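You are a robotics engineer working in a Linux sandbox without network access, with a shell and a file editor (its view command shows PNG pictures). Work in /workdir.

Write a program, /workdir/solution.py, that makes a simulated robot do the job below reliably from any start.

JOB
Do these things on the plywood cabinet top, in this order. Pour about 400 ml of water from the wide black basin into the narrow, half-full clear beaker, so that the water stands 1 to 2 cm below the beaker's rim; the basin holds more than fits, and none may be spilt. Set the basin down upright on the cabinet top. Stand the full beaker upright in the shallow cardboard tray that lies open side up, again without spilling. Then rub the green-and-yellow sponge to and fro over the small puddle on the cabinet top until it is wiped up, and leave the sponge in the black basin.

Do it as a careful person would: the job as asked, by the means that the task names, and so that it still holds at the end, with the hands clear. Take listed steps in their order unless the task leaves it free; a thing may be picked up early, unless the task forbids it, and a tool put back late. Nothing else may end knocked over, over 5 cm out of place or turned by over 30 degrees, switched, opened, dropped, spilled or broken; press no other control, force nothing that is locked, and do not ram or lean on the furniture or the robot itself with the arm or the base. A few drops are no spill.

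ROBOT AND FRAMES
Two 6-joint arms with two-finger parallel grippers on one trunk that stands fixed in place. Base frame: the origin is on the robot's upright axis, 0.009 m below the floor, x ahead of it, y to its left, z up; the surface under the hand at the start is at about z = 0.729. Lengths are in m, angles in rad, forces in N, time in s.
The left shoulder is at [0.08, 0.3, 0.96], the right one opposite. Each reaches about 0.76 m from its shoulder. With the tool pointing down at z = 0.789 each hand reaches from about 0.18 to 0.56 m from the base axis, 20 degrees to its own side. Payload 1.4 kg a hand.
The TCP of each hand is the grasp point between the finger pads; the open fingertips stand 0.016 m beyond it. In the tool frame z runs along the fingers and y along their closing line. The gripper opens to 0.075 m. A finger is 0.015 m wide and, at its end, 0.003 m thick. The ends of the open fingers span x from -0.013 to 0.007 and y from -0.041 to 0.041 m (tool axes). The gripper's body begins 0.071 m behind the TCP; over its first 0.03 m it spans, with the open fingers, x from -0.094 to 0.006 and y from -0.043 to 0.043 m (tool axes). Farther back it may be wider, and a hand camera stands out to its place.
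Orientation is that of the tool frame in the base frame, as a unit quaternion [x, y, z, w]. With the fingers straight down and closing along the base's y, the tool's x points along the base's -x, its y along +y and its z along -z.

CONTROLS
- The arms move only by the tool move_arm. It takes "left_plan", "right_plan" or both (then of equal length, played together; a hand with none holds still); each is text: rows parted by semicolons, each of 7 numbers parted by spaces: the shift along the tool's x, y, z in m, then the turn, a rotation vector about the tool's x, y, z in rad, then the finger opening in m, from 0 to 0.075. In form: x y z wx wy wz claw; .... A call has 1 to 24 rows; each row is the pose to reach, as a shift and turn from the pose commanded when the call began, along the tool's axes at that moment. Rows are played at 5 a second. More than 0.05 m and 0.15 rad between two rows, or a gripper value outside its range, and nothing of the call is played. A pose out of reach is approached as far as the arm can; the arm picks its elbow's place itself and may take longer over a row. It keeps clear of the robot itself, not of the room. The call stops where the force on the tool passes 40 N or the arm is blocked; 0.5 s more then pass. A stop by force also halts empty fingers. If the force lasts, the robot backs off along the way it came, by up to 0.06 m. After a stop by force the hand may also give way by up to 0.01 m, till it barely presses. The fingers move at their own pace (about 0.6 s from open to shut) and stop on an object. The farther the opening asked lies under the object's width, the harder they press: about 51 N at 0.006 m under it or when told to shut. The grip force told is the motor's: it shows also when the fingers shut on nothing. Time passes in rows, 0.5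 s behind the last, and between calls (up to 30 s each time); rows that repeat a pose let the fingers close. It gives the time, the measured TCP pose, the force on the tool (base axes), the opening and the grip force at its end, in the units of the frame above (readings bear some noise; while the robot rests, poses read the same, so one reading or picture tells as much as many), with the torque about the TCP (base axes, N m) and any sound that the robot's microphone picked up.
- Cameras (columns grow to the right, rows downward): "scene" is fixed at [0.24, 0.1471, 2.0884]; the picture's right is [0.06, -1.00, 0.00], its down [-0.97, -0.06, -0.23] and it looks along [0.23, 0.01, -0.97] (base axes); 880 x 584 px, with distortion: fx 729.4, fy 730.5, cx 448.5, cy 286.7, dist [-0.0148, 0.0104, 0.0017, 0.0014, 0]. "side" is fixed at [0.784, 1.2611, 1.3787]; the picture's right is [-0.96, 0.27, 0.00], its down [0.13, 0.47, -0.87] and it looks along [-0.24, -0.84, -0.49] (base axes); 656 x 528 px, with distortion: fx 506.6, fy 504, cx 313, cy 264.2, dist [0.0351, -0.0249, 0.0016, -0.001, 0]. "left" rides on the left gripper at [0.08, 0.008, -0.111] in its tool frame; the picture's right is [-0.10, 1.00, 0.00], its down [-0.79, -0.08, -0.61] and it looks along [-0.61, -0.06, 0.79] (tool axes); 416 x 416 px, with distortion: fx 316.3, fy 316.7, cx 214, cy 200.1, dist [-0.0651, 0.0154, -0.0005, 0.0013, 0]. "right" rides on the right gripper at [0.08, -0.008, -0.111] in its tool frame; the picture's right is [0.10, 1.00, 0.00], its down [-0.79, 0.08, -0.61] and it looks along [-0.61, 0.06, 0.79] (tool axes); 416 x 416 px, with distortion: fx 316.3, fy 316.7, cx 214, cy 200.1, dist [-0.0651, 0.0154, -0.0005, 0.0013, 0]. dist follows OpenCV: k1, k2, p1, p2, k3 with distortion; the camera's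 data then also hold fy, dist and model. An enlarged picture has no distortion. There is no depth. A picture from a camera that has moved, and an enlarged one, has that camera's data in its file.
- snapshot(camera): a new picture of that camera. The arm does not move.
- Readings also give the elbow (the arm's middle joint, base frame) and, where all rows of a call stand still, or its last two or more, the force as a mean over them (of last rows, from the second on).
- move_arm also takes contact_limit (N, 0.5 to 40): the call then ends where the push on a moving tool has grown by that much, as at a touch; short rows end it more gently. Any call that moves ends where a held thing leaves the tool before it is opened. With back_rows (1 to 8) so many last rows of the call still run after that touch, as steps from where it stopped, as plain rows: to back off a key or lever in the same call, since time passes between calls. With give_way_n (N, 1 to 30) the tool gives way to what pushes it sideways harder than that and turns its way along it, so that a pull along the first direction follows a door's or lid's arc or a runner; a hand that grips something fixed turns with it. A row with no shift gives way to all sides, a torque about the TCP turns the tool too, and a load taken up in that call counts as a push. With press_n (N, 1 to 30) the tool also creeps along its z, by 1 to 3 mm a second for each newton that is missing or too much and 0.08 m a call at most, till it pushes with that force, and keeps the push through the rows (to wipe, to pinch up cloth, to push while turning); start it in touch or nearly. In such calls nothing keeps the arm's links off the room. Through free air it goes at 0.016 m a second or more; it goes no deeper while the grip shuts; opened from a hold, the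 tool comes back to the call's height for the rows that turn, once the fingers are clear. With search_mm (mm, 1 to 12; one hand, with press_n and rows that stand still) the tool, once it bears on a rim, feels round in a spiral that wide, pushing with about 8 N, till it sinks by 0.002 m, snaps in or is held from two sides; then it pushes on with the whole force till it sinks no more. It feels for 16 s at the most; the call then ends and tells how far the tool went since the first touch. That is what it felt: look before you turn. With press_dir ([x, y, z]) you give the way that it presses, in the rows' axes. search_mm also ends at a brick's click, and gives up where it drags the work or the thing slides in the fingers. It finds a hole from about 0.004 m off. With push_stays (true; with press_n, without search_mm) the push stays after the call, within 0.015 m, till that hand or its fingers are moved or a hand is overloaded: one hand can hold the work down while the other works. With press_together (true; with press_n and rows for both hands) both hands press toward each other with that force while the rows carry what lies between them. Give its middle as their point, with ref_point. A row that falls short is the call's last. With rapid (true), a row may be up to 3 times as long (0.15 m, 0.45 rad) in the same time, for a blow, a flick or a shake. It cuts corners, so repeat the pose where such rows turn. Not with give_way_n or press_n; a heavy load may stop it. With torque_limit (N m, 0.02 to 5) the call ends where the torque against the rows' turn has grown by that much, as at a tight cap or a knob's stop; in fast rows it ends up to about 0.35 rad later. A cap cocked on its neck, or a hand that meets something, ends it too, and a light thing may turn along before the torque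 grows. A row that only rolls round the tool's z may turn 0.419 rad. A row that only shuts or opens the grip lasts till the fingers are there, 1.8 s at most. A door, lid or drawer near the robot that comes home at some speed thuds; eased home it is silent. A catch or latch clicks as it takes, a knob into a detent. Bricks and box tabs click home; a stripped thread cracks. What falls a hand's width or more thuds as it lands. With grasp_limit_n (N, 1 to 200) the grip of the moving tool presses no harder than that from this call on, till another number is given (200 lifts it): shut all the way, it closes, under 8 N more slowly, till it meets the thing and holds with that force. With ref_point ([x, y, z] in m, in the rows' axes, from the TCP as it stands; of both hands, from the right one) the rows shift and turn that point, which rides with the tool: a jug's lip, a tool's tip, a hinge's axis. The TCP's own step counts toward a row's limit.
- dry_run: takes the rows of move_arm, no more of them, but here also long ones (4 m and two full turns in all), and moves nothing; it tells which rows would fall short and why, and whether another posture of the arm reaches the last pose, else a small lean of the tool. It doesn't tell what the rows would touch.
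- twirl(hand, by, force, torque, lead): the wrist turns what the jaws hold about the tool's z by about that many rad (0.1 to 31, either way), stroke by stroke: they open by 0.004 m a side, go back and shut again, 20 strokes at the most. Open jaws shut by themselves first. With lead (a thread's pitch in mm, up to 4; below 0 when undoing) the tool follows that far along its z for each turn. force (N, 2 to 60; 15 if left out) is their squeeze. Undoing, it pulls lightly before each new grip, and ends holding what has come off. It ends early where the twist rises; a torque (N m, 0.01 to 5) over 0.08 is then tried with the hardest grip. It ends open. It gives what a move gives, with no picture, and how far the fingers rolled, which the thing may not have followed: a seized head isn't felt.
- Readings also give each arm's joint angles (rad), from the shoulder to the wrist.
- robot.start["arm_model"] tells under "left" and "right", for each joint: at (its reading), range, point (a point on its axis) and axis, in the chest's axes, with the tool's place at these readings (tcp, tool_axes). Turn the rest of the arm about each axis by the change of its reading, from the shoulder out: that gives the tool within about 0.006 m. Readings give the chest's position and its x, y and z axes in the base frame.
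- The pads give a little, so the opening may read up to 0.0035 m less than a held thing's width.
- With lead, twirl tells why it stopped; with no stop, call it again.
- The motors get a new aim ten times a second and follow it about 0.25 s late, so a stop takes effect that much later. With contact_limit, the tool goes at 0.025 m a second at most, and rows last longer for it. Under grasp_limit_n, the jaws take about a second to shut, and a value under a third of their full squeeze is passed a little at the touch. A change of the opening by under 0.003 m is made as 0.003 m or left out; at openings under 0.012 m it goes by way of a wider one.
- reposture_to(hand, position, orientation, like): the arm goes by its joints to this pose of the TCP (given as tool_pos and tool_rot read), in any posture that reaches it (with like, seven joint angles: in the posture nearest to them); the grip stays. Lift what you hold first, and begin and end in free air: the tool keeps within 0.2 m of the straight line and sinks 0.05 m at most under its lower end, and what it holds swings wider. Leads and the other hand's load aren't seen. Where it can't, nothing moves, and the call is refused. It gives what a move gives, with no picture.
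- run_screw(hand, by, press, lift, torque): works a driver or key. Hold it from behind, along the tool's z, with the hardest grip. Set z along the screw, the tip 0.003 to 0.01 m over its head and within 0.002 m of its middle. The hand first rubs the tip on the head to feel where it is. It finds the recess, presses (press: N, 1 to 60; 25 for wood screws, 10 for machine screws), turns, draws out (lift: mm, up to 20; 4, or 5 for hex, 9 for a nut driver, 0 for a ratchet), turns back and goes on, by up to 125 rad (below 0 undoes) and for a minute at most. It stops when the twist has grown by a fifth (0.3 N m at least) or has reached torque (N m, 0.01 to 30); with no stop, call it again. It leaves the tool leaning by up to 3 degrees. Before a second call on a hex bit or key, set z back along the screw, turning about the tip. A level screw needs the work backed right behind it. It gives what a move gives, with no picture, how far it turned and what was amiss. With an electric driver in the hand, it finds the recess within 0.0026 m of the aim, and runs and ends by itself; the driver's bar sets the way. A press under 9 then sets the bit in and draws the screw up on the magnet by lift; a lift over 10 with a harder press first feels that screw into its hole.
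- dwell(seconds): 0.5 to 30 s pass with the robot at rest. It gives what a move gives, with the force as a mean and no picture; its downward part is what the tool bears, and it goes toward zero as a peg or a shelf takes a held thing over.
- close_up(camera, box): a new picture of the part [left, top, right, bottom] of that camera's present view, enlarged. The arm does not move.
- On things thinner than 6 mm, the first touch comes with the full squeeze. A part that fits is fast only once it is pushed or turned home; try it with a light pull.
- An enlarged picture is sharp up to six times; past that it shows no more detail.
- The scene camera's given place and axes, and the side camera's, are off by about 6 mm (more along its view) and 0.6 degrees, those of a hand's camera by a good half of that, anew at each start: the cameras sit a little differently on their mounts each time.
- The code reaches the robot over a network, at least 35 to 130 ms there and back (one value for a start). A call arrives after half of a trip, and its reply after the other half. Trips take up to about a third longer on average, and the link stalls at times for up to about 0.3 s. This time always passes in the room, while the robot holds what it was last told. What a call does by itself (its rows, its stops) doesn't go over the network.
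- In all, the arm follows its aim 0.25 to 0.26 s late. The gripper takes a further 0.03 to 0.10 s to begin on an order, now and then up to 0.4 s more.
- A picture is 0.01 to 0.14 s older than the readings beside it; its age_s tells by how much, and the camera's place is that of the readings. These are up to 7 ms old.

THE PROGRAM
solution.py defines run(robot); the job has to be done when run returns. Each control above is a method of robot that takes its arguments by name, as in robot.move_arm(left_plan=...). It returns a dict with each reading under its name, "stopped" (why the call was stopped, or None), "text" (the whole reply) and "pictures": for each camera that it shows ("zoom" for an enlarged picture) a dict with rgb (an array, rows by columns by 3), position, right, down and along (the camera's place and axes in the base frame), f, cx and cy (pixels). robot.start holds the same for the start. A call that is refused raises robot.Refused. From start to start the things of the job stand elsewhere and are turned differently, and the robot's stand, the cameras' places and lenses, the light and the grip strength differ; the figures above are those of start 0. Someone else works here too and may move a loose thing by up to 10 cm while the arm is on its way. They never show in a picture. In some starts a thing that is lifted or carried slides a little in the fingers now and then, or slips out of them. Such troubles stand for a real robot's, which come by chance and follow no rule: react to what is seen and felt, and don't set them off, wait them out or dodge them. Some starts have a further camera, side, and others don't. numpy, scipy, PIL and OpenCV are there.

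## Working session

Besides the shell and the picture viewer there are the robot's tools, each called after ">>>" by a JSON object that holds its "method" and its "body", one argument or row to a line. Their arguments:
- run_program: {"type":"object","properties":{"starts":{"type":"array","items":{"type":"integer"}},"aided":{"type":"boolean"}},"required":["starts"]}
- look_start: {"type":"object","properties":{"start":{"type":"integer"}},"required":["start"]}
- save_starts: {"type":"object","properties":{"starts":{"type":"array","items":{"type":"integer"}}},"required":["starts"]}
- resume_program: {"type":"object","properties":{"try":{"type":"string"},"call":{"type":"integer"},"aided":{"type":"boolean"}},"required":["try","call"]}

Start 0 reads:
clock: 0.0
left_tool_pos: [0.3986, 0.3002, 0.8859]
left_tool_rot: [0.005, 1.0, 0.003, 0.004]
left_wrist_force: [0.3, 0.0, 0.2]
left_wrist_torque: [-0.02, -0.01, -0.01]
left_opening: 0.0751
left_grip_force: 0.0
left_joint angles: [0.003, 0.464, 0.0, 1.625, 1.044, 1.578, -0.005]
left_elbow: [0.198, 0.2987, 1.196]
right_tool_pos: [0.398, -0.2996, 0.8846]
right_tool_rot: [-0.006, 1.0, -0.003, 0.002]
right_wrist_force: [-0.3, 0.1, -0.1]
right_wrist_torque: [-0.01, 0.0, 0.02]
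right_opening: 0.0751
right_grip_force: 0.1
right_joint angles: [0.005, 0.468, 0.0, 1.628, 1.042, 1.578, -0.005]
right_elbow: [0.199, -0.299, 1.196]
chest position: [-0.0001, -0.0001, 0.9599]
chest axes: [[1.0, 0.0, 0.0], [0.0, 1.0, 0.0], [0.0, 0.0, 1.0]]
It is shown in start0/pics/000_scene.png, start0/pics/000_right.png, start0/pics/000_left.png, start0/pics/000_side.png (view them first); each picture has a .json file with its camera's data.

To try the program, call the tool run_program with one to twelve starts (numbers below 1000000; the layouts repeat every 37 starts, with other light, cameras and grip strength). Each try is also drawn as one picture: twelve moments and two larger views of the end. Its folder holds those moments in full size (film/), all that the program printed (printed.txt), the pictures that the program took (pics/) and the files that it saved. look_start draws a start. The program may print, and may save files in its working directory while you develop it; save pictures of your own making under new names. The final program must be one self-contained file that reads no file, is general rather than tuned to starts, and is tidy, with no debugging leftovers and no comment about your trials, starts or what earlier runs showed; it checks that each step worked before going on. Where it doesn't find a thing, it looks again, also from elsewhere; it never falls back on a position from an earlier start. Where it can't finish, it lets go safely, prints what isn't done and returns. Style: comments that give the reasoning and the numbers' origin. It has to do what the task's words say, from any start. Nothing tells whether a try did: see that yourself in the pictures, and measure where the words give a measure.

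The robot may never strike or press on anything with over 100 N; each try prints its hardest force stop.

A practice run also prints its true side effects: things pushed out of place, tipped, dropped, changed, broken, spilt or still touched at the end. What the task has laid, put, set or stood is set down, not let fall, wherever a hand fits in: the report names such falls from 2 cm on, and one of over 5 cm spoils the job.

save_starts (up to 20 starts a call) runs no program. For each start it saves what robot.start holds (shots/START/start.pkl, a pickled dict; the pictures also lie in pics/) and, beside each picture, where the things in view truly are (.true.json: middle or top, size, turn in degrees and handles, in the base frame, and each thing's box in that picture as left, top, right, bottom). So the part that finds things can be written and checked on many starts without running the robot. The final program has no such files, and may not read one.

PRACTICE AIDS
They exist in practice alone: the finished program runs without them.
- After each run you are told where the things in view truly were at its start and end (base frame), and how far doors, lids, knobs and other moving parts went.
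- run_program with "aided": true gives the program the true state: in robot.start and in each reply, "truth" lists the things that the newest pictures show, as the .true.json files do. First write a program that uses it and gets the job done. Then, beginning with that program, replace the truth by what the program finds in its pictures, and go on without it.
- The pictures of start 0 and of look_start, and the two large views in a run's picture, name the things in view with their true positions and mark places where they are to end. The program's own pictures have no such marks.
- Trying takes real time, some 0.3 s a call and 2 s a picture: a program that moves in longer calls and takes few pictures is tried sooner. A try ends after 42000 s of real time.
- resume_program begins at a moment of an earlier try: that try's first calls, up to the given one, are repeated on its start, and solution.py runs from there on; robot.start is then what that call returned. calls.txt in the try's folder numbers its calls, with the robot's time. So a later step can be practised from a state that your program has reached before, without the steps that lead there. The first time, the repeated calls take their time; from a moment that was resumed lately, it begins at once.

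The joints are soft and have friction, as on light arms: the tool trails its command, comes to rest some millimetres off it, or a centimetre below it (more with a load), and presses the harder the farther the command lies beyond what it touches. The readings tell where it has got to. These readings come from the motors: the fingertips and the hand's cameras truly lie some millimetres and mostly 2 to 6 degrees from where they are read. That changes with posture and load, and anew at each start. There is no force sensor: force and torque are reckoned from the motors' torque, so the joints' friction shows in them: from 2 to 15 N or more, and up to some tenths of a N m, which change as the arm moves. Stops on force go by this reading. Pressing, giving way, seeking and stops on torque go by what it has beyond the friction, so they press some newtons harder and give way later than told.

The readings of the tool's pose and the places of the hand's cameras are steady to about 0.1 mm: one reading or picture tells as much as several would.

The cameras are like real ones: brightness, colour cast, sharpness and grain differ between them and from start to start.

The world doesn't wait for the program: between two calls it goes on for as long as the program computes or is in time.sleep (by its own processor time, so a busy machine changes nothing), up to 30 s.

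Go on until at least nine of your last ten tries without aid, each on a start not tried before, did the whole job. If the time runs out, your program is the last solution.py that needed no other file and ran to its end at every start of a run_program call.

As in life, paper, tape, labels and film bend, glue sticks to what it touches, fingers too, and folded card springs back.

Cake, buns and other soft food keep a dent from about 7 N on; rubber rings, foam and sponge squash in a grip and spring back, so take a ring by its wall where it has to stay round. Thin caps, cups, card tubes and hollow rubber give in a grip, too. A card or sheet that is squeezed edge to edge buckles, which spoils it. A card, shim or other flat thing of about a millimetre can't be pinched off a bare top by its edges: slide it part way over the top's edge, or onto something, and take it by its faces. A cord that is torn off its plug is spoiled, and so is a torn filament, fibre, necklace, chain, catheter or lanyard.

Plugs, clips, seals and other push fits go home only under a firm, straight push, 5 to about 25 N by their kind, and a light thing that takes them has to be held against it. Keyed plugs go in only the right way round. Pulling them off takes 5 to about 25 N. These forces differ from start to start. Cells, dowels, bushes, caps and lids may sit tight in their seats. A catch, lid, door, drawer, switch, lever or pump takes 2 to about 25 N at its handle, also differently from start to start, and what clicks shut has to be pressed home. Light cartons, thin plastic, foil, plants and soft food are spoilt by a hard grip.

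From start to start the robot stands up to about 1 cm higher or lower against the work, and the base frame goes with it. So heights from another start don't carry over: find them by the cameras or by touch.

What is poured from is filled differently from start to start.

```bash
cd /workdir && ls -laR . | head -50 && cat start0/pics/*.json; nproc; free -g; python3 -c "import cv2, numpy, scipy; print(cv2.__version__, numpy.__version__, scipy.__version__)"
```

```text
.:
total 16
drwxr-xr-x  4 agent agent 4096 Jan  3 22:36 .
drwxr-xr-x 22 root  root  4096 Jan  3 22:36 ..
drwxr-xr-x  2 agent agent 4096 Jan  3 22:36 pics
drwxr-xr-x  3 agent agent 4096 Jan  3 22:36 start0

./pics:
total 8
drwxr-xr-x 2 agent agent 4096 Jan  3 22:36 .
drwxr-xr-x 4 agent agent 4096 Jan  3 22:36 ..

./start0:
total 12
drwxr-xr-x 3 agent agent 4096 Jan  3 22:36 .
drwxr-xr-x 4 agent agent 4096 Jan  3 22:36 ..
drwxr-xr-x 2 agent agent 4096 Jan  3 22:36 pics

./start0/pics:
total 1784
drwxr-xr-x 2 agent agent   4096 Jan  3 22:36 .
drwxr-xr-x 3 agent agent   4096 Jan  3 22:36 ..
-rw-r--r-- 1 agent agent    278 Jan  1  1970 000_left.json
-rw-r--r-- 1 agent agent 269487 Jan  1  1970 000_left.png
-rw-r--r-- 1 agent agent    278 Jan  1  1970 000_right.json
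-rw-r--r-- 1 agent agent 220518 Jan  1  1970 000_right.png
-rw-r--r-- 1 agent agent    271 Jan  1  1970 000_scene.json
-rw-r--r-- 1 agent agent 776513 Jan  1  1970 000_scene.png
-rw-r--r-- 1 agent agent    275 Jan  1  1970 000_side.json
-rw-r--r-- 1 agent agent 531899 Jan  1  1970 000_side.png
{"position": [0.3163, 0.3075, 0.9953], "right": [0.1063, 0.9943, 0.0082], "down": [0.7818, -0.0887, 0.6172], "along": [0.6144, -0.0592, -0.7868], "f": 316.3, "cx": 214.0, "cy": 200.1, "fy": 316.7, "dist": [-0.0651, 0.0154, -0.0005, 0.0013, 0], "model": "radial", "age_s": 0.029}{"position": [0.3174, -0.3069, 0.9959], "right": [-0.1097, 0.9939, -0.0074], "down": [0.7841, 0.0912, 0.614], "along": [0.6109, 0.0616, -0.7893], "f": 316.3, "cx": 214.0, "cy": 200.1, "fy": 316.7, "dist": [-0.0651, 0.0154, -0.0005, 0.0013, 0], "model": "radial", "age_s": 0.043}{"position": [0.24, 0.1471, 2.0884], "right": [0.0639, -0.998, 0.0], "down": [-0.971, -0.0622, -0.2307], "along": [0.2302, 0.0148, -0.973], "f": 729.4, "cx": 448.5, "cy": 286.7, "fy": 730.5, "dist": [-0.0148, 0.0104, 0.0017, 0.0014, 0], "model": "radial", "age_s": 0.077}{"position": [0.784, 1.2611, 1.3787], "right": [-0.9626, 0.2709, 0.0], "down": [0.1336, 0.4748, -0.8699], "along": [-0.2357, -0.8374, -0.4932], "f": 506.6, "cx": 313.0, "cy": 264.2, "fy": 504.0, "dist": [0.0351, -0.0249, 0.0016, -0.001, 0], "model": "radial", "age_s": 0.068}2
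               total        used        free      shared  buff/cache   available
Mem:               3           0           3           0           0           3
Swap:              0           0           0
4.12.0 2.3.5 1.16.1
```

View /workdir/start0/pics/000_scene.png

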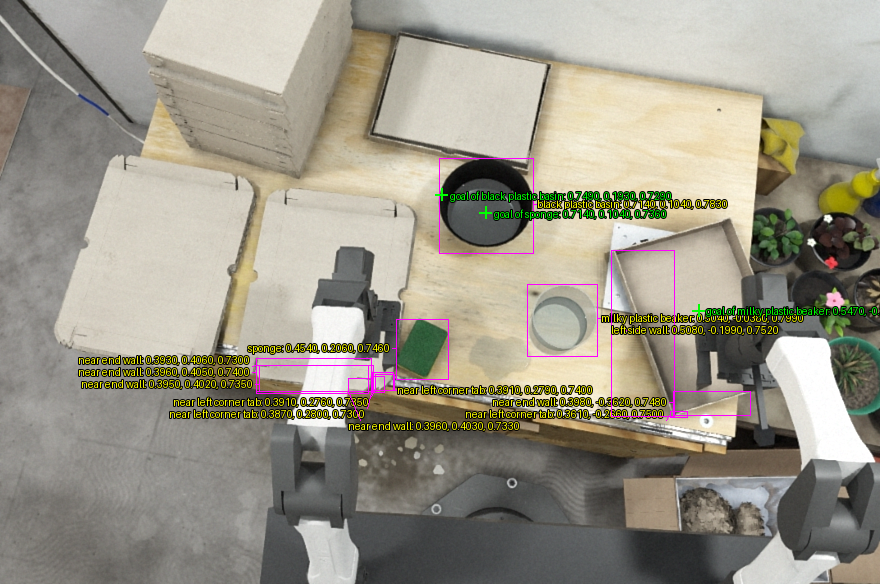

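View /workdir/start0/pics/000_side.png

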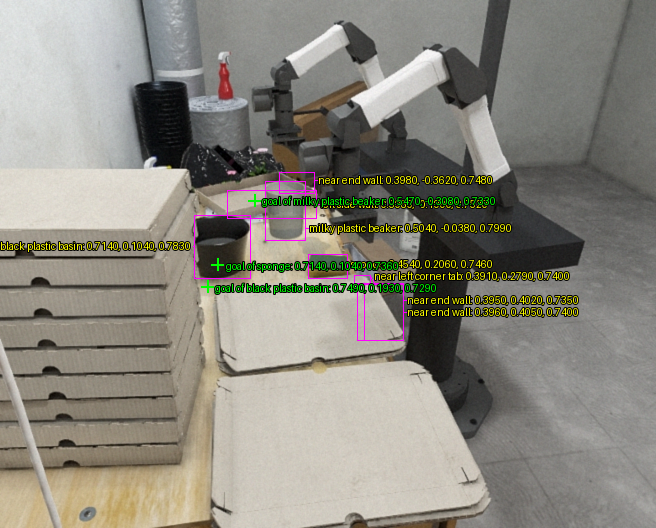

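View /workdir/start0/pics/000_left.png

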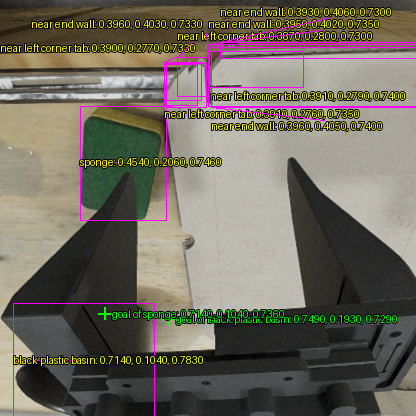

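View /workdir/start0/pics/000_right.png

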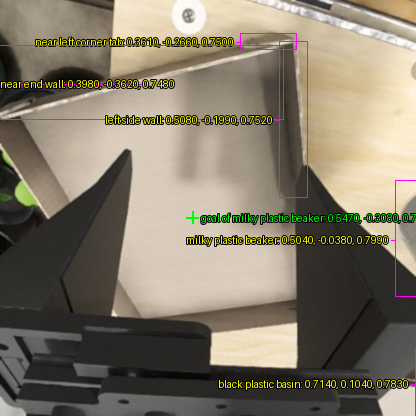

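>>> {"method": "save_starts", "body": {
  "starts": [0,1,2,3,4,5,6,7,8,9,10,11,12,13,14,15,16,17,18,19]
}}

```text
shots/0: start.pkl, pics/000_scene.true.json, pics/000_right.true.json, pics/000_left.true.json, pics/000_side.true.json
shots/1: start.pkl, pics/000_scene.true.json, pics/000_right.true.json, pics/000_left.true.json, pics/000_side.true.json
shots/2: start.pkl, pics/000_scene.true.json, pics/000_right.true.json, pics/000_left.true.json, pics/000_side.true.json
shots/3: start.pkl, pics/000_scene.true.json, pics/000_right.true.json, pics/000_left.true.json, pics/000_side.true.json
shots/4: start.pkl, pics/000_scene.true.json, pics/000_right.true.json, pics/000_left.true.json, pics/000_side.true.json
shots/5: start.pkl, pics/000_scene.true.json, pics/000_right.true.json, pics/000_left.true.json, pics/000_side.true.json
shots/6: start.pkl, pics/000_scene.true.json, pics/000_right.true.json, pics/000_left.true.json, pics/000_side.true.json
shots/7: start.pkl, pics/000_scene.true.json, pics/000_right.true.json, pics/000_left.true.json, pics/000_side.true.json
shots/8: start.pkl, pics/000_scene.true.json, pics/000_right.true.json, pics/000_left.true.json, pics/000_side.true.json
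shots/9: start.pkl, pics/000_scene.true.json, pics/000_right.true.json, pics/000_left.true.json, pics/000_side.true.json
shots/10: start.pkl, pics/000_scene.true.json, pics/000_right.true.json, pics/000_left.true.json, pics/000_side.true.json
shots/11: start.pkl, pics/000_scene.true.json, pics/000_right.true.json, pics/000_left.true.json, pics/000_side.true.json
shots/12: start.pkl, pics/000_scene.true.json, pics/000_right.true.json, pics/000_left.true.json, pics/000_side.true.json
shots/13: start.pkl, pics/000_scene.true.json, pics/000_right.true.json, pics/000_left.true.json, pics/000_side.true.json
shots/14: start.pkl, pics/000_scene.true.json, pics/000_right.true.json, pics/000_left.true.json, pics/000_side.true.json
shots/15: start.pkl, pics/000_scene.true.json, pics/000_right.true.json, pics/000_left.true.json, pics/000_side.true.json
shots/16: start.pkl, pics/000_scene.true.json, pics/000_right.true.json, pics/000_left.true.json, pics/000_side.true.json
shots/17: start.pkl, pics/000_scene.true.json, pics/000_right.true.json, pics/000_left.true.json, pics/000_side.true.json
shots/18: start.pkl, pics/000_scene.true.json, pics/000_right.true.json, pics/000_left.true.json, pics/000_side.true.json
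shots/19: start.pkl, pics/000_scene.true.json, pics/000_right.true.json, pics/000_left.true.json, pics/000_side.true.json
```

```bash
cd /workdir && ls -R . | head -60
```

```text
.:
pics
shots
start0

./pics:

./shots:
0
1
10
11
12
13
14
15
16
17
18
19
2
3
4
5
6
7
8
9

./shots/0:
pics
start.pkl

./shots/0/pics:
000_left.json
000_left.png
000_left.true.json
000_right.json
000_right.png
000_right.true.json
000_scene.json
000_scene.png
000_scene.true.json
000_side.json
000_side.png
000_side.true.json

./shots/1:
pics
start.pkl

./shots/1/pics:
000_left.json
000_left.png
000_left.true.json
000_right.json
000_right.png
000_right.true.json
000_scene.json
000_scene.png
```

```bash
cd /workdir && python3 -c "
import json,pickle
print(json.dumps(json.load(open('shots/0/pics/000_scene.true.json')),indent=None))
s=pickle.load(open('shots/0/start.pkl','rb'))
for k,v in s.items():
    if k=='pictures':
        for c,p in v.items(): print(c,{kk:(vv.shape if kk=='rgb' else vv) for kk,vv in p.items()})
    else: print(k,':',v)
"
```

```text
{"time_s": 0.0, "things": [{"name": "black plastic basin", "centre": [0.714, 0.104, 0.783], "size": [0.172, 0.164, 0.107], "yaw": -85.0, "tilt": 0, "foot_top_z": [0.729, 0.836], "box": [439, 158, 533, 253]}, {"name": "milky plastic beaker", "centre": [0.504, -0.038, 0.799], "size": [0.112, 0.112, 0.14], "yaw": -126.0, "tilt": 0, "foot_top_z": [0.729, 0.87], "box": [527, 284, 597, 356]}, {"name": "plywood cabinet top", "top": [0.749, 0.193, 0.729], "size": [1.18, 0.66], "yaw": -97.0}, {"name": "hollow", "top": [0.547, -0.308, 0.733], "size": [0.212, 0.3], "yaw": -70.0}, {"name": "sponge", "centre": [0.454, 0.206, 0.746], "corners": [[0.507, 0.216, 0.733], [0.424, 0.251, 0.733], [0.401, 0.195, 0.747], [0.484, 0.161, 0.758]], "top_z": 0.761, "box":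 [396, 319, 448, 379]}, {"name": "near left corner tab", "centre": [0.361, -0.266, 0.75], "handles": [[0.364, -0.274, 0.749]], "moves": "turns", "axis": [-0.05, 0.11, 0.99], "pivot": [0.357, -0.253, 0.75], "now": 89.2, "shut_open": [92.0, 0.0], "box": [670, 411, 687, 417]}, {"name": "near left corner tab", "centre": [0.391, 0.279, 0.74], "handles": [[0.382, 0.281, 0.739]], "moves": "turns", "axis": [-0.06, -0.99, 0.15], "pivot": [0.404, 0.276, 0.74], "now": 0.0, "shut_open": [92.0, 0.0], "box": [372, 372, 393, 390]}, {"name": "near end wall", "centre": [0.398, -0.362, 0.748], "handles": [[0.398, -0.362, 0.762]], "moves": "turns", "axis": [-0.34, 0.94, 0.02], "pivot": [0.398, -0.361, 0.731], "now": 89.2, "shut_open": [90.0, 0.0], "box": [673, 391, 750, 415]}, {"name": "near left corner tab", "centre": [0.391, 0.276, 0.735], "handles": [[0.383, 0.278, 0.735]], "moves": "turns", "axis": [-0.05, -1.0, 0.0], "pivot": [0.405, 0.274, 0.735], "now": -0.0, "shut_open": [92.0, 0.0], "box": [375, 374, 394, 390]}, {"name": "near left corner tab", "centre": [0.39, 0.277, 0.733], "handles": [[0.381, 0.279, 0.733]], "moves": "turns", "axis": [-0.07, -1.0, 0.0], "pivot": [0.403, 0.274, 0.733], "now": -0.0, "shut_open": [92.0, 0.0]}, {"name": "near left corner tab", "centre": [0.387, 0.28, 0.73], "handles": [[0.379, 0.283, 0.73]], "moves": "turns", "axis": [-0.08, -1.0, 0.0], "pivot": [0.4, 0.277, 0.73], "now": 0.0, "shut_open": [92.0, 0.0], "box": [371, 376, 384, 392]}, {"name": "near end wall", "centre": [0.396, 0.405, 0.74], "handles": [[0.381, 0.406, 0.742]], "moves": "turns", "axis": [-0.06, -1.0, 0.0], "pivot": [0.415, 0.403, 0.737], "now": -8.5, "shut_open": [90.0, 0.0], "box": [256, 358, 371, 391]}, {"name": "near end wall", "centre": [0.395, 0.402, 0.735], "handles": [[0.38, 0.403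, 0.735]], "moves": "turns", "axis": [-0.05, -1.0, 0.0], "pivot": [0.414, 0.401, 0.735], "now": 0.0, "shut_open": [90.0, 0.0], "box": [259, 365, 373, 391]}, {"name": "near end wall", "centre": [0.396, 0.403, 0.733], "handles": [[0.381, 0.404, 0.733]], "moves": "turns", "axis": [-0.07, -1.0, 0.0], "pivot": [0.415, 0.401, 0.733], "now": 0.0, "shut_open": [90.0, 0.0], "box": [348, 378, 372, 391]}, {"name": "near end wall", "centre": [0.393, 0.406, 0.73], "handles": [[0.379, 0.407, 0.73]], "moves": "turns", "axis": [-0.08, -1.0, 0.0], "pivot": [0.412, 0.405, 0.73], "now": 0.0, "shut_open": [90.0, 0.0], "box": [256, 365, 368, 393]}, {"name": "left side wall", "centre": [0.508, -0.199, 0.752], "handles": [[0.564, -0.178, 0.765]], "moves": "turns", "axis": [0.94, 0.34, 0.01], "pivot": [0.509, -0.201, 0.734], "now": 82.4, "shut_open": [90.0, 0.0], "box": [611, 250, 674, 416]}]}
stopped : None
text : clock: 0.0
left_tool_pos: [0.3986, 0.3002, 0.8859]
left_tool_rot: [0.005, 1.0, 0.003, 0.004]
left_wrist_force: [0.3, 0.0, 0.2]
left_wrist_torque: [-0.02, -0.01, -0.01]
left_opening: 0.0751
left_grip_force: 0.0
left_joint angles: [0.003, 0.464, 0.0, 1.625, 1.044, 1.578, -0.005]
left_elbow: [0.198, 0.2987, 1.196]
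right_tool_pos: [0.398, -0.2996, 0.8846]
right_tool_rot: [-0.006, 1.0, -0.003, 0.002]
right_wrist_force: [-0.3, 0.1, -0.1]
right_wrist_torque: [-0.01, 0.0, 0.02]
right_opening: 0.0751
right_grip_force: 0.1
right_joint angles: [0.005, 0.468, 0.0, 1.628, 1.042, 1.578, -0.005]
right_elbow: [0.199, -0.299, 1.196]
chest position: [-0.0001, -0.0001, 0.9599]
chest axes: [[1.0, 0.0, 0.0], [0.0, 1.0, 0.0], [0.0, 0.0, 1.0]]
clock : 0.0
left_tool_pos : [0.3986, 0.3002, 0.8859]
left_tool_rot : [0.005, 1.0, 0.003, 0.004]
left_wrist_force : [0.3, 0.0, 0.2]
left_wrist_torque : [-0.02, -0.01, -0.01]
left_opening : 0.0751
left_grip_force : 0.0
left_joint angles : [0.003, 0.464, 0.0, 1.625, 1.044, 1.578, -0.005]
left_elbow : [0.198, 0.2987, 1.196]
right_tool_pos : [0.398, -0.2996, 0.8846]
right_tool_rot : [-0.006, 1.0, -0.003, 0.002]
right_wrist_force : [-0.3, 0.1, -0.1]
right_wrist_torque : [-0.01, 0.0, 0.02]
right_opening : 0.0751
right_grip_force : 0.1
right_joint angles : [0.005, 0.468, 0.0, 1.628, 1.042, 1.578, -0.005]
right_elbow : [0.199, -0.299, 1.196]
chest position : [-0.0001, -0.0001, 0.9599]
chest axes : [[1.0, 0.0, 0.0], [0.0, 1.0, 0.0], [0.0, 0.0, 1.0]]
scene {'position': array([0.24  , 0.1471, 2.0884]), 'right': array([ 0.0639, -0.998 ,  0.    ]), 'down': array([-0.971 , -0.0622, -0.2307]), 'along': array([ 0.2302,  0.0148, -0.973 ]), 'f': 729.4, 'cx': 448.5, 'cy': 286.7, 'fy': 730.5, 'dist': array([-0.0148,  0.0104,  0.0017,  0.0014,  0.    ]), 'model': 'radial', 'age_s': 0.077, 'rgb': (584, 880, 3)}
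right {'position': array([ 0.3174, -0.3069,  0.9959]), 'right': array([-0.1097,  0.9939, -0.0074]), 'down': array([0.7841, 0.0912, 0.614 ]), 'along': array([ 0.6109,  0.0616, -0.7893]), 'f': 316.3, 'cx': 214.0, 'cy': 200.1, 'fy': 316.7, 'dist': array([-0.0651,  0.0154, -0.0005,  0.0013,  0.    ]), 'model': 'radial', 'age_s': 0.043, 'rgb': (416, 416, 3)}
left {'position': array([0.3163, 0.3075, 0.9953]), 'right': array([0.1063, 0.9943, 0.0082]), 'down': array([ 0.7818, -0.0887,  0.6172]), 'along': array([ 0.6144, -0.0592, -0.7868]), 'f': 316.3, 'cx': 214.0, 'cy': 200.1, 'fy': 316.7, 'dist': array([-0.0651,  0.0154, -0.0005,  0.0013,  0.    ]), 'model': 'radial', 'age_s': 0.029, 'rgb': (416, 416, 3)}
side {'position': array([0.784 , 1.2611, 1.3787]), 'right': array([-0.9626,  0.2709,  0.    ]), 'down': array([ 0.1336,  0.4748, -0.8699]), 'along': array([-0.2357, -0.8374, -0.4932]), 'f': 506.6, 'cx': 313.0, 'cy': 264.2, 'fy': 504.0, 'dist': array([ 0.0351, -0.0249,  0.0016, -0.001 ,  0.    ]), 'model': 'radial', 'age_s': 0.068, 'rgb': (528, 656, 3)}
arm_model : {'left': {'at': [0.00436, 0.46461, 0.0, 1.6256, 1.04336, 1.57865, -0.00559], 'range': [[-2.58309, 3.01942], [-1.53589, 2.05949], [0.0, 0.0], [0.03491, 3.05433], [-1.53589, 1.53589], [0.03491, 3.10669], [-2.05949, 2.05949]], 'point': [[0.06, 0.3, -0.0409], [0.08, 0.2999, 0.0], [0.08, 0.2999, 0.0], [0.1983, 0.2994, 0.236], [0.4408, 0.2983, 0.1665], [0.4809, 0.2982, 0.0928], [0.4416, 0.2986, 0.0572]], 'axis': [[0.0, 0.0, -1.0], [0.0043, 1.0, 0.0], [0.0, 0.0, 0.0], [0.0043, 1.0, 0.0], [0.0043, 1.0, 0.0], [1.0, -0.0043, 0.0081], [-0.0081, -0.0077, 0.9999]], 'slides': [False, False, False, False, False, False, False], 'tcp': [0.3987, 0.3001, -0.0741], 'tool_axes': [[-0.9999, 0.0098, -0.008], [0.0098, 0.9999, 0.0078], [0.0081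, 0.0077, -0.9999]]}, 'right': {'at': [0.00559, 0.46722, 0.0, 1.62822, 1.04196, 1.5776, -0.00593], 'range': [[-2.58309, 3.01942], [-1.53589, 2.05949], [0.0, 0.0], [0.03491, 3.05433], [-1.53589, 1.53589], [0.03491, 3.10669], [-2.05949, 2.05949]], 'point': [[0.06, -0.3, -0.0409], [0.08, -0.2999, 0.0], [0.08, -0.2999, 0.0], [0.1989, -0.2992, 0.2357], [0.441, -0.2979, 0.1649], [0.4808, -0.2977, 0.0911], [0.4415, -0.2981, 0.0556]], 'axis': [[0.0, 0.0, 1.0], [-0.0055, 1.0, 0.0], [0.0, 0.0, 0.0], [-0.0055, 1.0, 0.0], [-0.0055, 1.0, 0.0], [-1.0, -0.0055, -0.0042], [0.0043, -0.0067, -1.0]], 'slides': [False, False, False, False, False, False, False], 'tcp': [0.398, -0.2995, -0.0756], 'tool_axes': [[-0.9999, -0.0115, -0.0042], [-0.0115, 0.9999, -0.0068], [0.0043, -0.0067, -1.0]]}}
```

View /workdir/shots/0/pics/000_scene.png

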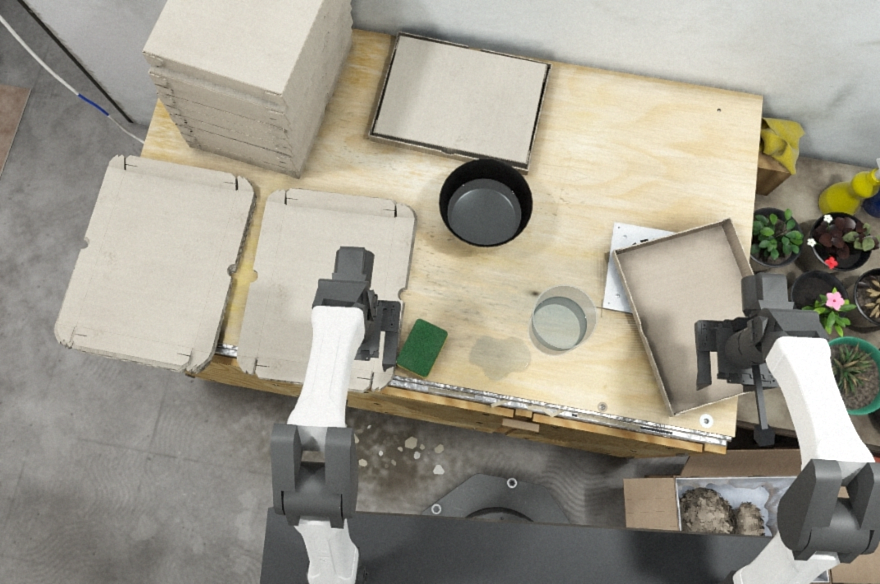

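>>> {"method": "save_starts", "body": {
  "starts": [20,21,22,23,24,25,26,27,28,29,30,31,32,33,34,35,36,37,38,39]
}}

```text
shots/20: start.pkl, pics/000_scene.true.json, pics/000_right.true.json, pics/000_left.true.json, pics/000_side.true.json
shots/21: start.pkl, pics/000_scene.true.json, pics/000_right.true.json, pics/000_left.true.json, pics/000_side.true.json
shots/22: start.pkl, pics/000_scene.true.json, pics/000_right.true.json, pics/000_left.true.json, pics/000_side.true.json
shots/23: start.pkl, pics/000_scene.true.json, pics/000_right.true.json, pics/000_left.true.json, pics/000_side.true.json
shots/24: start.pkl, pics/000_scene.true.json, pics/000_right.true.json, pics/000_left.true.json, pics/000_side.true.json
shots/25: start.pkl, pics/000_scene.true.json, pics/000_right.true.json, pics/000_left.true.json, pics/000_side.true.json
shots/26: start.pkl, pics/000_scene.true.json, pics/000_right.true.json, pics/000_left.true.json, pics/000_side.true.json
shots/27: start.pkl, pics/000_scene.true.json, pics/000_right.true.json, pics/000_left.true.json, pics/000_side.true.json
shots/28: start.pkl, pics/000_scene.true.json, pics/000_right.true.json, pics/000_left.true.json, pics/000_side.true.json
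shots/29: start.pkl, pics/000_scene.true.json, pics/000_right.true.json, pics/000_left.true.json, pics/000_side.true.json
shots/30: start.pkl, pics/000_scene.true.json, pics/000_right.true.json, pics/000_left.true.json, pics/000_side.true.json
shots/31: start.pkl, pics/000_scene.true.json, pics/000_right.true.json, pics/000_left.true.json, pics/000_side.true.json
shots/32: start.pkl, pics/000_scene.true.json, pics/000_right.true.json, pics/000_left.true.json, pics/000_side.true.json
shots/33: start.pkl, pics/000_scene.true.json, pics/000_right.true.json, pics/000_left.true.json, pics/000_side.true.json
shots/34: start.pkl, pics/000_scene.true.json, pics/000_right.true.json, pics/000_left.true.json, pics/000_side.true.json
shots/35: start.pkl, pics/000_scene.true.json, pics/000_right.true.json, pics/000_left.true.json, pics/000_side.true.json
shots/36: start.pkl, pics/000_scene.true.json, pics/000_right.true.json, pics/000_left.true.json, pics/000_side.true.json
shots/37: start.pkl, pics/000_scene.true.json, pics/000_right.true.json, pics/000_left.true.json, pics/000_side.true.json
shots/38: start.pkl, pics/000_scene.true.json, pics/000_right.true.json, pics/000_left.true.json, pics/000_side.true.json
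shots/39: start.pkl, pics/000_scene.true.json, pics/000_right.true.json, pics/000_left.true.json, pics/000_side.true.json
```

```bash
cd /workdir && mkdir -p dev && cat > dev/list.py <<'E'
import json,pickle,glob,os
for s in sorted(int(d) for d in os.listdir('shots')):
    t=json.load(open(f'shots/{s}/pics/000_scene.true.json'))['things']
    st=pickle.load(open(f'shots/{s}/start.pkl','rb'))
    d={x['name']:x for x in t}
    b=d.get('black plastic basin');k=d.get('milky plastic beaker');h=d.get('hollow');sp=d.get('sponge');top=d.get('plywood cabinet top')
    print(s,'B',b and (b['centre'],b['size'],b['yaw']),'K',k and (k['centre'],k['size']),'H',h and (h['top'],h['size'],h['yaw']),'S',sp and sp['centre'],'T',top['top'],top['yaw'],'side' in st['pictures'])
E
python3 dev/list.py
```

```text
0 B ([0.714, 0.104, 0.783], [0.172, 0.164, 0.107], -85.0) K ([0.504, -0.038, 0.799], [0.112, 0.112, 0.14]) H ([0.547, -0.308, 0.733], [0.212, 0.3], -70.0) S [0.454, 0.206, 0.746] T [0.749, 0.193, 0.729] -97.0 True
1 B ([0.701, 0.21, 0.782], [0.172, 0.164, 0.107], -9.0) K ([0.537, 0.01, 0.798], [0.112, 0.112, 0.14]) H ([0.577, -0.27, 0.732], [0.212, 0.3], 87.0) S [0.466, 0.211, 0.745] T [0.728, 0.264, 0.728] -88.0 True
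2 B ([0.656, 0.172, 0.774], [0.172, 0.164, 0.107], 69.0) K ([0.516, -0.026, 0.791], [0.112, 0.112, 0.14]) H ([0.578, -0.294, 0.724], [0.212, 0.3], -93.0) S [0.47, 0.202, 0.737] T [0.728, 0.239, 0.721] -89.0 True
3 B ([0.662, 0.118, 0.765], [0.172, 0.164, 0.107], 110.0) K ([0.496, -0.085, 0.782], [0.112, 0.112, 0.14]) H ([0.46, -0.337, 0.715], [0.212, 0.3], -86.0) S [0.424, 0.149, 0.728] T [0.693, 0.189, 0.712] -91.0 True
4 B ([0.68, 0.122, 0.778], [0.172, 0.164, 0.107], -85.0) K ([0.477, 0.01, 0.794], [0.112, 0.112, 0.14]) H ([0.445, -0.219, 0.727], [0.212, 0.3], 174.0) S [0.432, 0.247, 0.741] T [0.689, 0.279, 0.724] -90.0 True
5 B ([0.673, 0.13, 0.773], [0.172, 0.164, 0.107], -99.0) K ([0.457, -0.045, 0.789], [0.112, 0.112, 0.14]) H ([0.426, -0.295, 0.723], [0.212, 0.3], 95.0) S [0.523, 0.16, 0.736] T [0.696, 0.206, 0.719] -96.0 True
6 B ([0.578, 0.175, 0.775], [0.172, 0.164, 0.107], 96.0) K ([0.529, -0.05, 0.792], [0.112, 0.112, 0.14]) H ([0.558, -0.3, 0.725], [0.212, 0.3], -103.0) S [0.417, 0.175, 0.738] T [0.703, 0.228, 0.722] -87.0 True
7 B ([0.716, 0.157, 0.78], [0.172, 0.164, 0.107], -176.0) K ([0.538, 0.002, 0.796], [0.112, 0.112, 0.14]) H ([0.477, -0.234, 0.73], [0.212, 0.3], -177.0) S [0.46, 0.199, 0.743] T [0.728, 0.264, 0.726] -90.0 True
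8 B ([0.59, 0.182, 0.766], [0.172, 0.164, 0.107], 2.0) K ([0.519, -0.044, 0.783], [0.112, 0.112, 0.14]) H ([0.553, -0.292, 0.716], [0.212, 0.3], -72.0) S [0.412, 0.174, 0.729] T [0.717, 0.234, 0.712] -88.0 True
9 B ([0.655, 0.234, 0.773], [0.172, 0.164, 0.107], -95.0) K ([0.547, 0.022, 0.79], [0.112, 0.112, 0.14]) H ([0.528, -0.236, 0.723], [0.212, 0.3], 86.0) S [0.408, 0.25, 0.736] T [0.726, 0.307, 0.72] -86.0 True
10 B ([0.659, 0.172, 0.775], [0.172, 0.164, 0.107], 102.0) K ([0.528, -0.025, 0.792], [0.112, 0.112, 0.14]) H ([0.54, -0.3, 0.725], [0.212, 0.3], 66.0) S [0.478, 0.19, 0.738] T [0.74, 0.238, 0.722] -91.0 True
11 B ([0.58, 0.192, 0.776], [0.172, 0.164, 0.107], -2.0) K ([0.476, -0.017, 0.792], [0.112, 0.112, 0.14]) H ([0.391, -0.28, 0.725], [0.212, 0.3], -70.0) S [0.412, 0.191, 0.738] T [0.675, 0.23, 0.722] -93.0 True
12 B ([0.547, 0.219, 0.764], [0.172, 0.164, 0.107], 11.0) K ([0.463, 0.047, 0.78], [0.112, 0.112, 0.14]) H ([0.496, -0.193, 0.714], [0.212, 0.3], 76.0) S [0.391, 0.261, 0.726] T [0.637, 0.325, 0.71] -84.0 True
13 B ([0.696, -0.006, 0.768], [0.172, 0.164, 0.107], -109.0) K ([0.516, -0.105, 0.785], [0.112, 0.112, 0.14]) H ([0.505, -0.38, 0.719], [0.212, 0.3], 87.0) S [0.498, 0.142, 0.731] T [0.746, 0.129, 0.715] -97.0 True
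14 B ([0.631, 0.134, 0.775], [0.172, 0.164, 0.107], -6.0) K ([0.449, -0.056, 0.791], [0.112, 0.112, 0.14]) H ([0.507, -0.342, 0.725], [0.212, 0.3], -128.0) S [0.416, 0.15, 0.737] T [0.666, 0.207, 0.721] -89.0 True
15 B ([0.651, 0.16, 0.764], [0.172, 0.164, 0.107], 80.0) K ([0.46, -0.026, 0.78], [0.112, 0.112, 0.14]) H ([0.538, -0.298, 0.714], [0.212, 0.3], -50.0) S [0.413, 0.164, 0.727] T [0.676, 0.215, 0.71] -91.0 True
16 B ([0.648, 0.071, 0.772], [0.172, 0.164, 0.107], 87.0) K ([0.478, -0.016, 0.788], [0.112, 0.112, 0.14]) H ([0.497, -0.287, 0.722], [0.212, 0.3], 89.0) S [0.407, 0.181, 0.734] T [0.659, 0.238, 0.718] -89.0 True
17 B ([0.629, 0.172, 0.781], [0.172, 0.164, 0.107], -174.0) K ([0.467, 0.039, 0.798], [0.112, 0.112, 0.14]) H ([0.57, -0.196, 0.732], [0.212, 0.3], 118.0) S [0.451, 0.265, 0.744] T [0.643, 0.315, 0.728] -85.0 True
18 B ([0.614, 0.141, 0.765], [0.172, 0.164, 0.107], -179.0) K ([0.444, -0.039, 0.782], [0.112, 0.112, 0.14]) H ([0.462, -0.293, 0.716], [0.212, 0.3], -88.0) S [0.428, 0.189, 0.728] T [0.645, 0.244, 0.712] -88.0 True
19 B ([0.686, 0.126, 0.781], [0.172, 0.164, 0.107], -115.0) K ([0.529, -0.079, 0.797], [0.112, 0.112, 0.14]) H ([0.595, -0.356, 0.731], [0.212, 0.3], -15.0) S [0.447, 0.178, 0.744] T [0.728, 0.196, 0.727] -90.0 True
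20 B ([0.582, 0.244, 0.77], [0.172, 0.164, 0.107], 23.0) K ([0.475, 0.041, 0.787], [0.112, 0.112, 0.14]) H ([0.528, -0.221, 0.721], [0.212, 0.3], 24.0) S [0.376, 0.241, 0.733] T [0.628, 0.314, 0.717] -83.0 True
21 B ([0.577, 0.189, 0.773], [0.172, 0.164, 0.107], 34.0) K ([0.459, 0.004, 0.79], [0.112, 0.112, 0.14]) H ([0.402, -0.226, 0.723], [0.212, 0.3], 167.0) S [0.396, 0.217, 0.736] T [0.667, 0.257, 0.72] -92.0 True
22 B ([0.629, 0.21, 0.764], [0.172, 0.164, 0.107], 110.0) K ([0.53, -0.003, 0.78], [0.112, 0.112, 0.14]) H ([0.693, -0.267, 0.714], [0.212, 0.3], 63.0) S [0.464, 0.237, 0.727] T [0.704, 0.288, 0.71] -85.0 True
23 B ([0.64, 0.052, 0.77], [0.172, 0.164, 0.107], 101.0) K ([0.482, -0.109, 0.786], [0.112, 0.112, 0.14]) H ([0.429, -0.341, 0.719], [0.212, 0.3], 170.0) S [0.447, 0.1, 0.732] T [0.705, 0.131, 0.716] -95.0 True
24 B ([0.689, 0.113, 0.769], [0.172, 0.164, 0.107], -99.0) K ([0.528, -0.075, 0.785], [0.112, 0.112, 0.14]) H ([0.479, -0.347, 0.718], [0.212, 0.3], -47.0) S [0.478, 0.161, 0.731] T [0.748, 0.168, 0.715] -95.0 True
25 B ([0.66, 0.221, 0.781], [0.172, 0.164, 0.107], 168.0) K ([0.538, -0.004, 0.798], [0.112, 0.112, 0.14]) H ([0.591, -0.258, 0.732], [0.212, 0.3], -89.0) S [0.444, 0.217, 0.744] T [0.695, 0.291, 0.728] -84.0 True
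26 B ([0.586, 0.193, 0.771], [0.172, 0.164, 0.107], 85.0) K ([0.474, 0.007, 0.788], [0.112, 0.112, 0.14]) H ([0.395, -0.26, 0.721], [0.212, 0.3], -114.0) S [0.353, 0.231, 0.734] T [0.671, 0.275, 0.718] -89.0 True
27 B ([0.661, 0.201, 0.77], [0.172, 0.164, 0.107], -73.0) K ([0.509, -0.006, 0.787], [0.112, 0.112, 0.14]) H ([0.659, -0.22, 0.721], [0.212, 0.3], -83.0) S [0.398, 0.207, 0.733] T [0.692, 0.288, 0.717] -84.0 True
28 B ([0.697, 0.143, 0.776], [0.172, 0.164, 0.107], -91.0) K ([0.47, -0.021, 0.792], [0.112, 0.112, 0.14]) H ([0.616, -0.316, 0.726], [0.212, 0.3], -99.0) S [0.419, 0.228, 0.738] T [0.711, 0.225, 0.722] -95.0 True
29 B ([0.616, 0.179, 0.783], [0.172, 0.164, 0.107], -161.0) K ([0.479, -0.023, 0.799], [0.112, 0.112, 0.14]) H ([0.487, -0.285, 0.733], [0.212, 0.3], -78.0) S [0.347, 0.192, 0.746] T [0.656, 0.253, 0.729] -85.0 True
30 B ([0.597, 0.242, 0.772], [0.172, 0.164, 0.107], 38.0) K ([0.481, 0.037, 0.789], [0.112, 0.112, 0.14]) H ([0.611, -0.237, 0.722], [0.212, 0.3], 7.0) S [0.351, 0.227, 0.735] T [0.65, 0.318, 0.719] -83.0 True
31 B ([0.622, 0.135, 0.766], [0.172, 0.164, 0.107], 163.0) K ([0.46, -0.035, 0.783], [0.112, 0.112, 0.14]) H ([0.42, -0.301, 0.716], [0.212, 0.3], -99.0) S [0.428, 0.168, 0.729] T [0.672, 0.215, 0.712] -93.0 True
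32 B ([0.568, 0.208, 0.771], [0.172, 0.164, 0.107], 94.0) K ([0.487, 0.012, 0.788], [0.112, 0.112, 0.14]) H ([0.672, -0.239, 0.721], [0.212, 0.3], -102.0) S [0.404, 0.232, 0.734] T [0.656, 0.286, 0.718] -87.0 True
33 B ([0.695, 0.074, 0.783], [0.172, 0.164, 0.107], 171.0) K ([0.51, -0.04, 0.799], [0.112, 0.112, 0.14]) H ([0.477, -0.312, 0.732], [0.212, 0.3], 86.0) S [0.475, 0.172, 0.745] T [0.725, 0.218, 0.729] -90.0 True
34 B ([0.679, 0.102, 0.775], [0.172, 0.164, 0.107], -3.0) K ([0.483, -0.089, 0.792], [0.112, 0.112, 0.14]) H ([0.572, -0.399, 0.725], [0.212, 0.3], -63.0) S [0.385, 0.157, 0.738] T [0.699, 0.143, 0.722] -97.0 True
35 B ([0.668, 0.216, 0.769], [0.172, 0.164, 0.107], -87.0) K ([0.537, 0.032, 0.785], [0.112, 0.112, 0.14]) H ([0.741, -0.193, 0.719], [0.212, 0.3], -89.0) S [0.447, 0.277, 0.732] T [0.716, 0.325, 0.715] -86.0 True
36 B ([0.606, 0.157, 0.774], [0.172, 0.164, 0.107], 104.0) K ([0.501, -0.044, 0.791], [0.112, 0.112, 0.14]) H ([0.478, -0.315, 0.724], [0.212, 0.3], 82.0) S [0.42, 0.156, 0.737] T [0.682, 0.222, 0.721] -87.0 True
37 B ([0.714, 0.104, 0.772], [0.172, 0.164, 0.107], -85.0) K ([0.504, -0.038, 0.789], [0.112, 0.112, 0.14]) H ([0.547, -0.308, 0.723], [0.212, 0.3], -70.0) S [0.454, 0.206, 0.735] T [0.749, 0.193, 0.719] -97.0 True
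38 B ([0.701, 0.21, 0.774], [0.172, 0.164, 0.107], -9.0) K ([0.537, 0.01, 0.79], [0.112, 0.112, 0.14]) H ([0.577, -0.27, 0.724], [0.212, 0.3], 87.0) S [0.466, 0.211, 0.736] T [0.728, 0.264, 0.72] -88.0 True
39 B ([0.656, 0.172, 0.766], [0.172, 0.164, 0.107], 69.0) K ([0.516, -0.026, 0.782], [0.112, 0.112, 0.14]) H ([0.578, -0.294, 0.716], [0.212, 0.3], -93.0) S [0.47, 0.202, 0.728] T [0.728, 0.239, 0.712] -89.0 True
```

```bash
cd /workdir && cat > dev/sheet.py <<'E'
import sys,cv2,numpy as np
def sheet(paths,out,cols=3,crop=None,scale=1.0,labels=None):
    ims=[]
    for i,p in enumerate(paths):
        im=cv2.imread(p) if isinstance(p,str) else p.copy()
        if crop: im=im[crop[1]:crop[3],crop[0]:crop[2]]
        im=cv2.resize(im,None,fx=scale,fy=scale,interpolation=cv2.INTER_AREA if scale<1 else cv2.INTER_CUBIC)
        if labels: cv2.putText(im,str(labels[i]),(4,16),0,0.55,(0,0,255),2)
        ims.append(im)
    h=max(i.shape[0] for i in ims);w=max(i.shape[1] for i in ims)
    rows=(len(ims)+cols-1)//cols
    S=np.zeros((rows*h,cols*w,3),np.uint8)
    for i,im in enumerate(ims): S[i//cols*h:i//cols*h+im.shape[0],i%cols*w:i%cols*w+im.shape[1]]=im
    cv2.imwrite(out,S)
E
cd dev && python3 -c "
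from sheet import *
for k in range(3):
    r=list(range(1+12*k,13+12*k))
    sheet([f'../shots/{s}/pics/000_scene.png' for s in r],f'sh{k}.png',3,(200,30,880,500),0.85,r)
"
```

```text
(no output)
```

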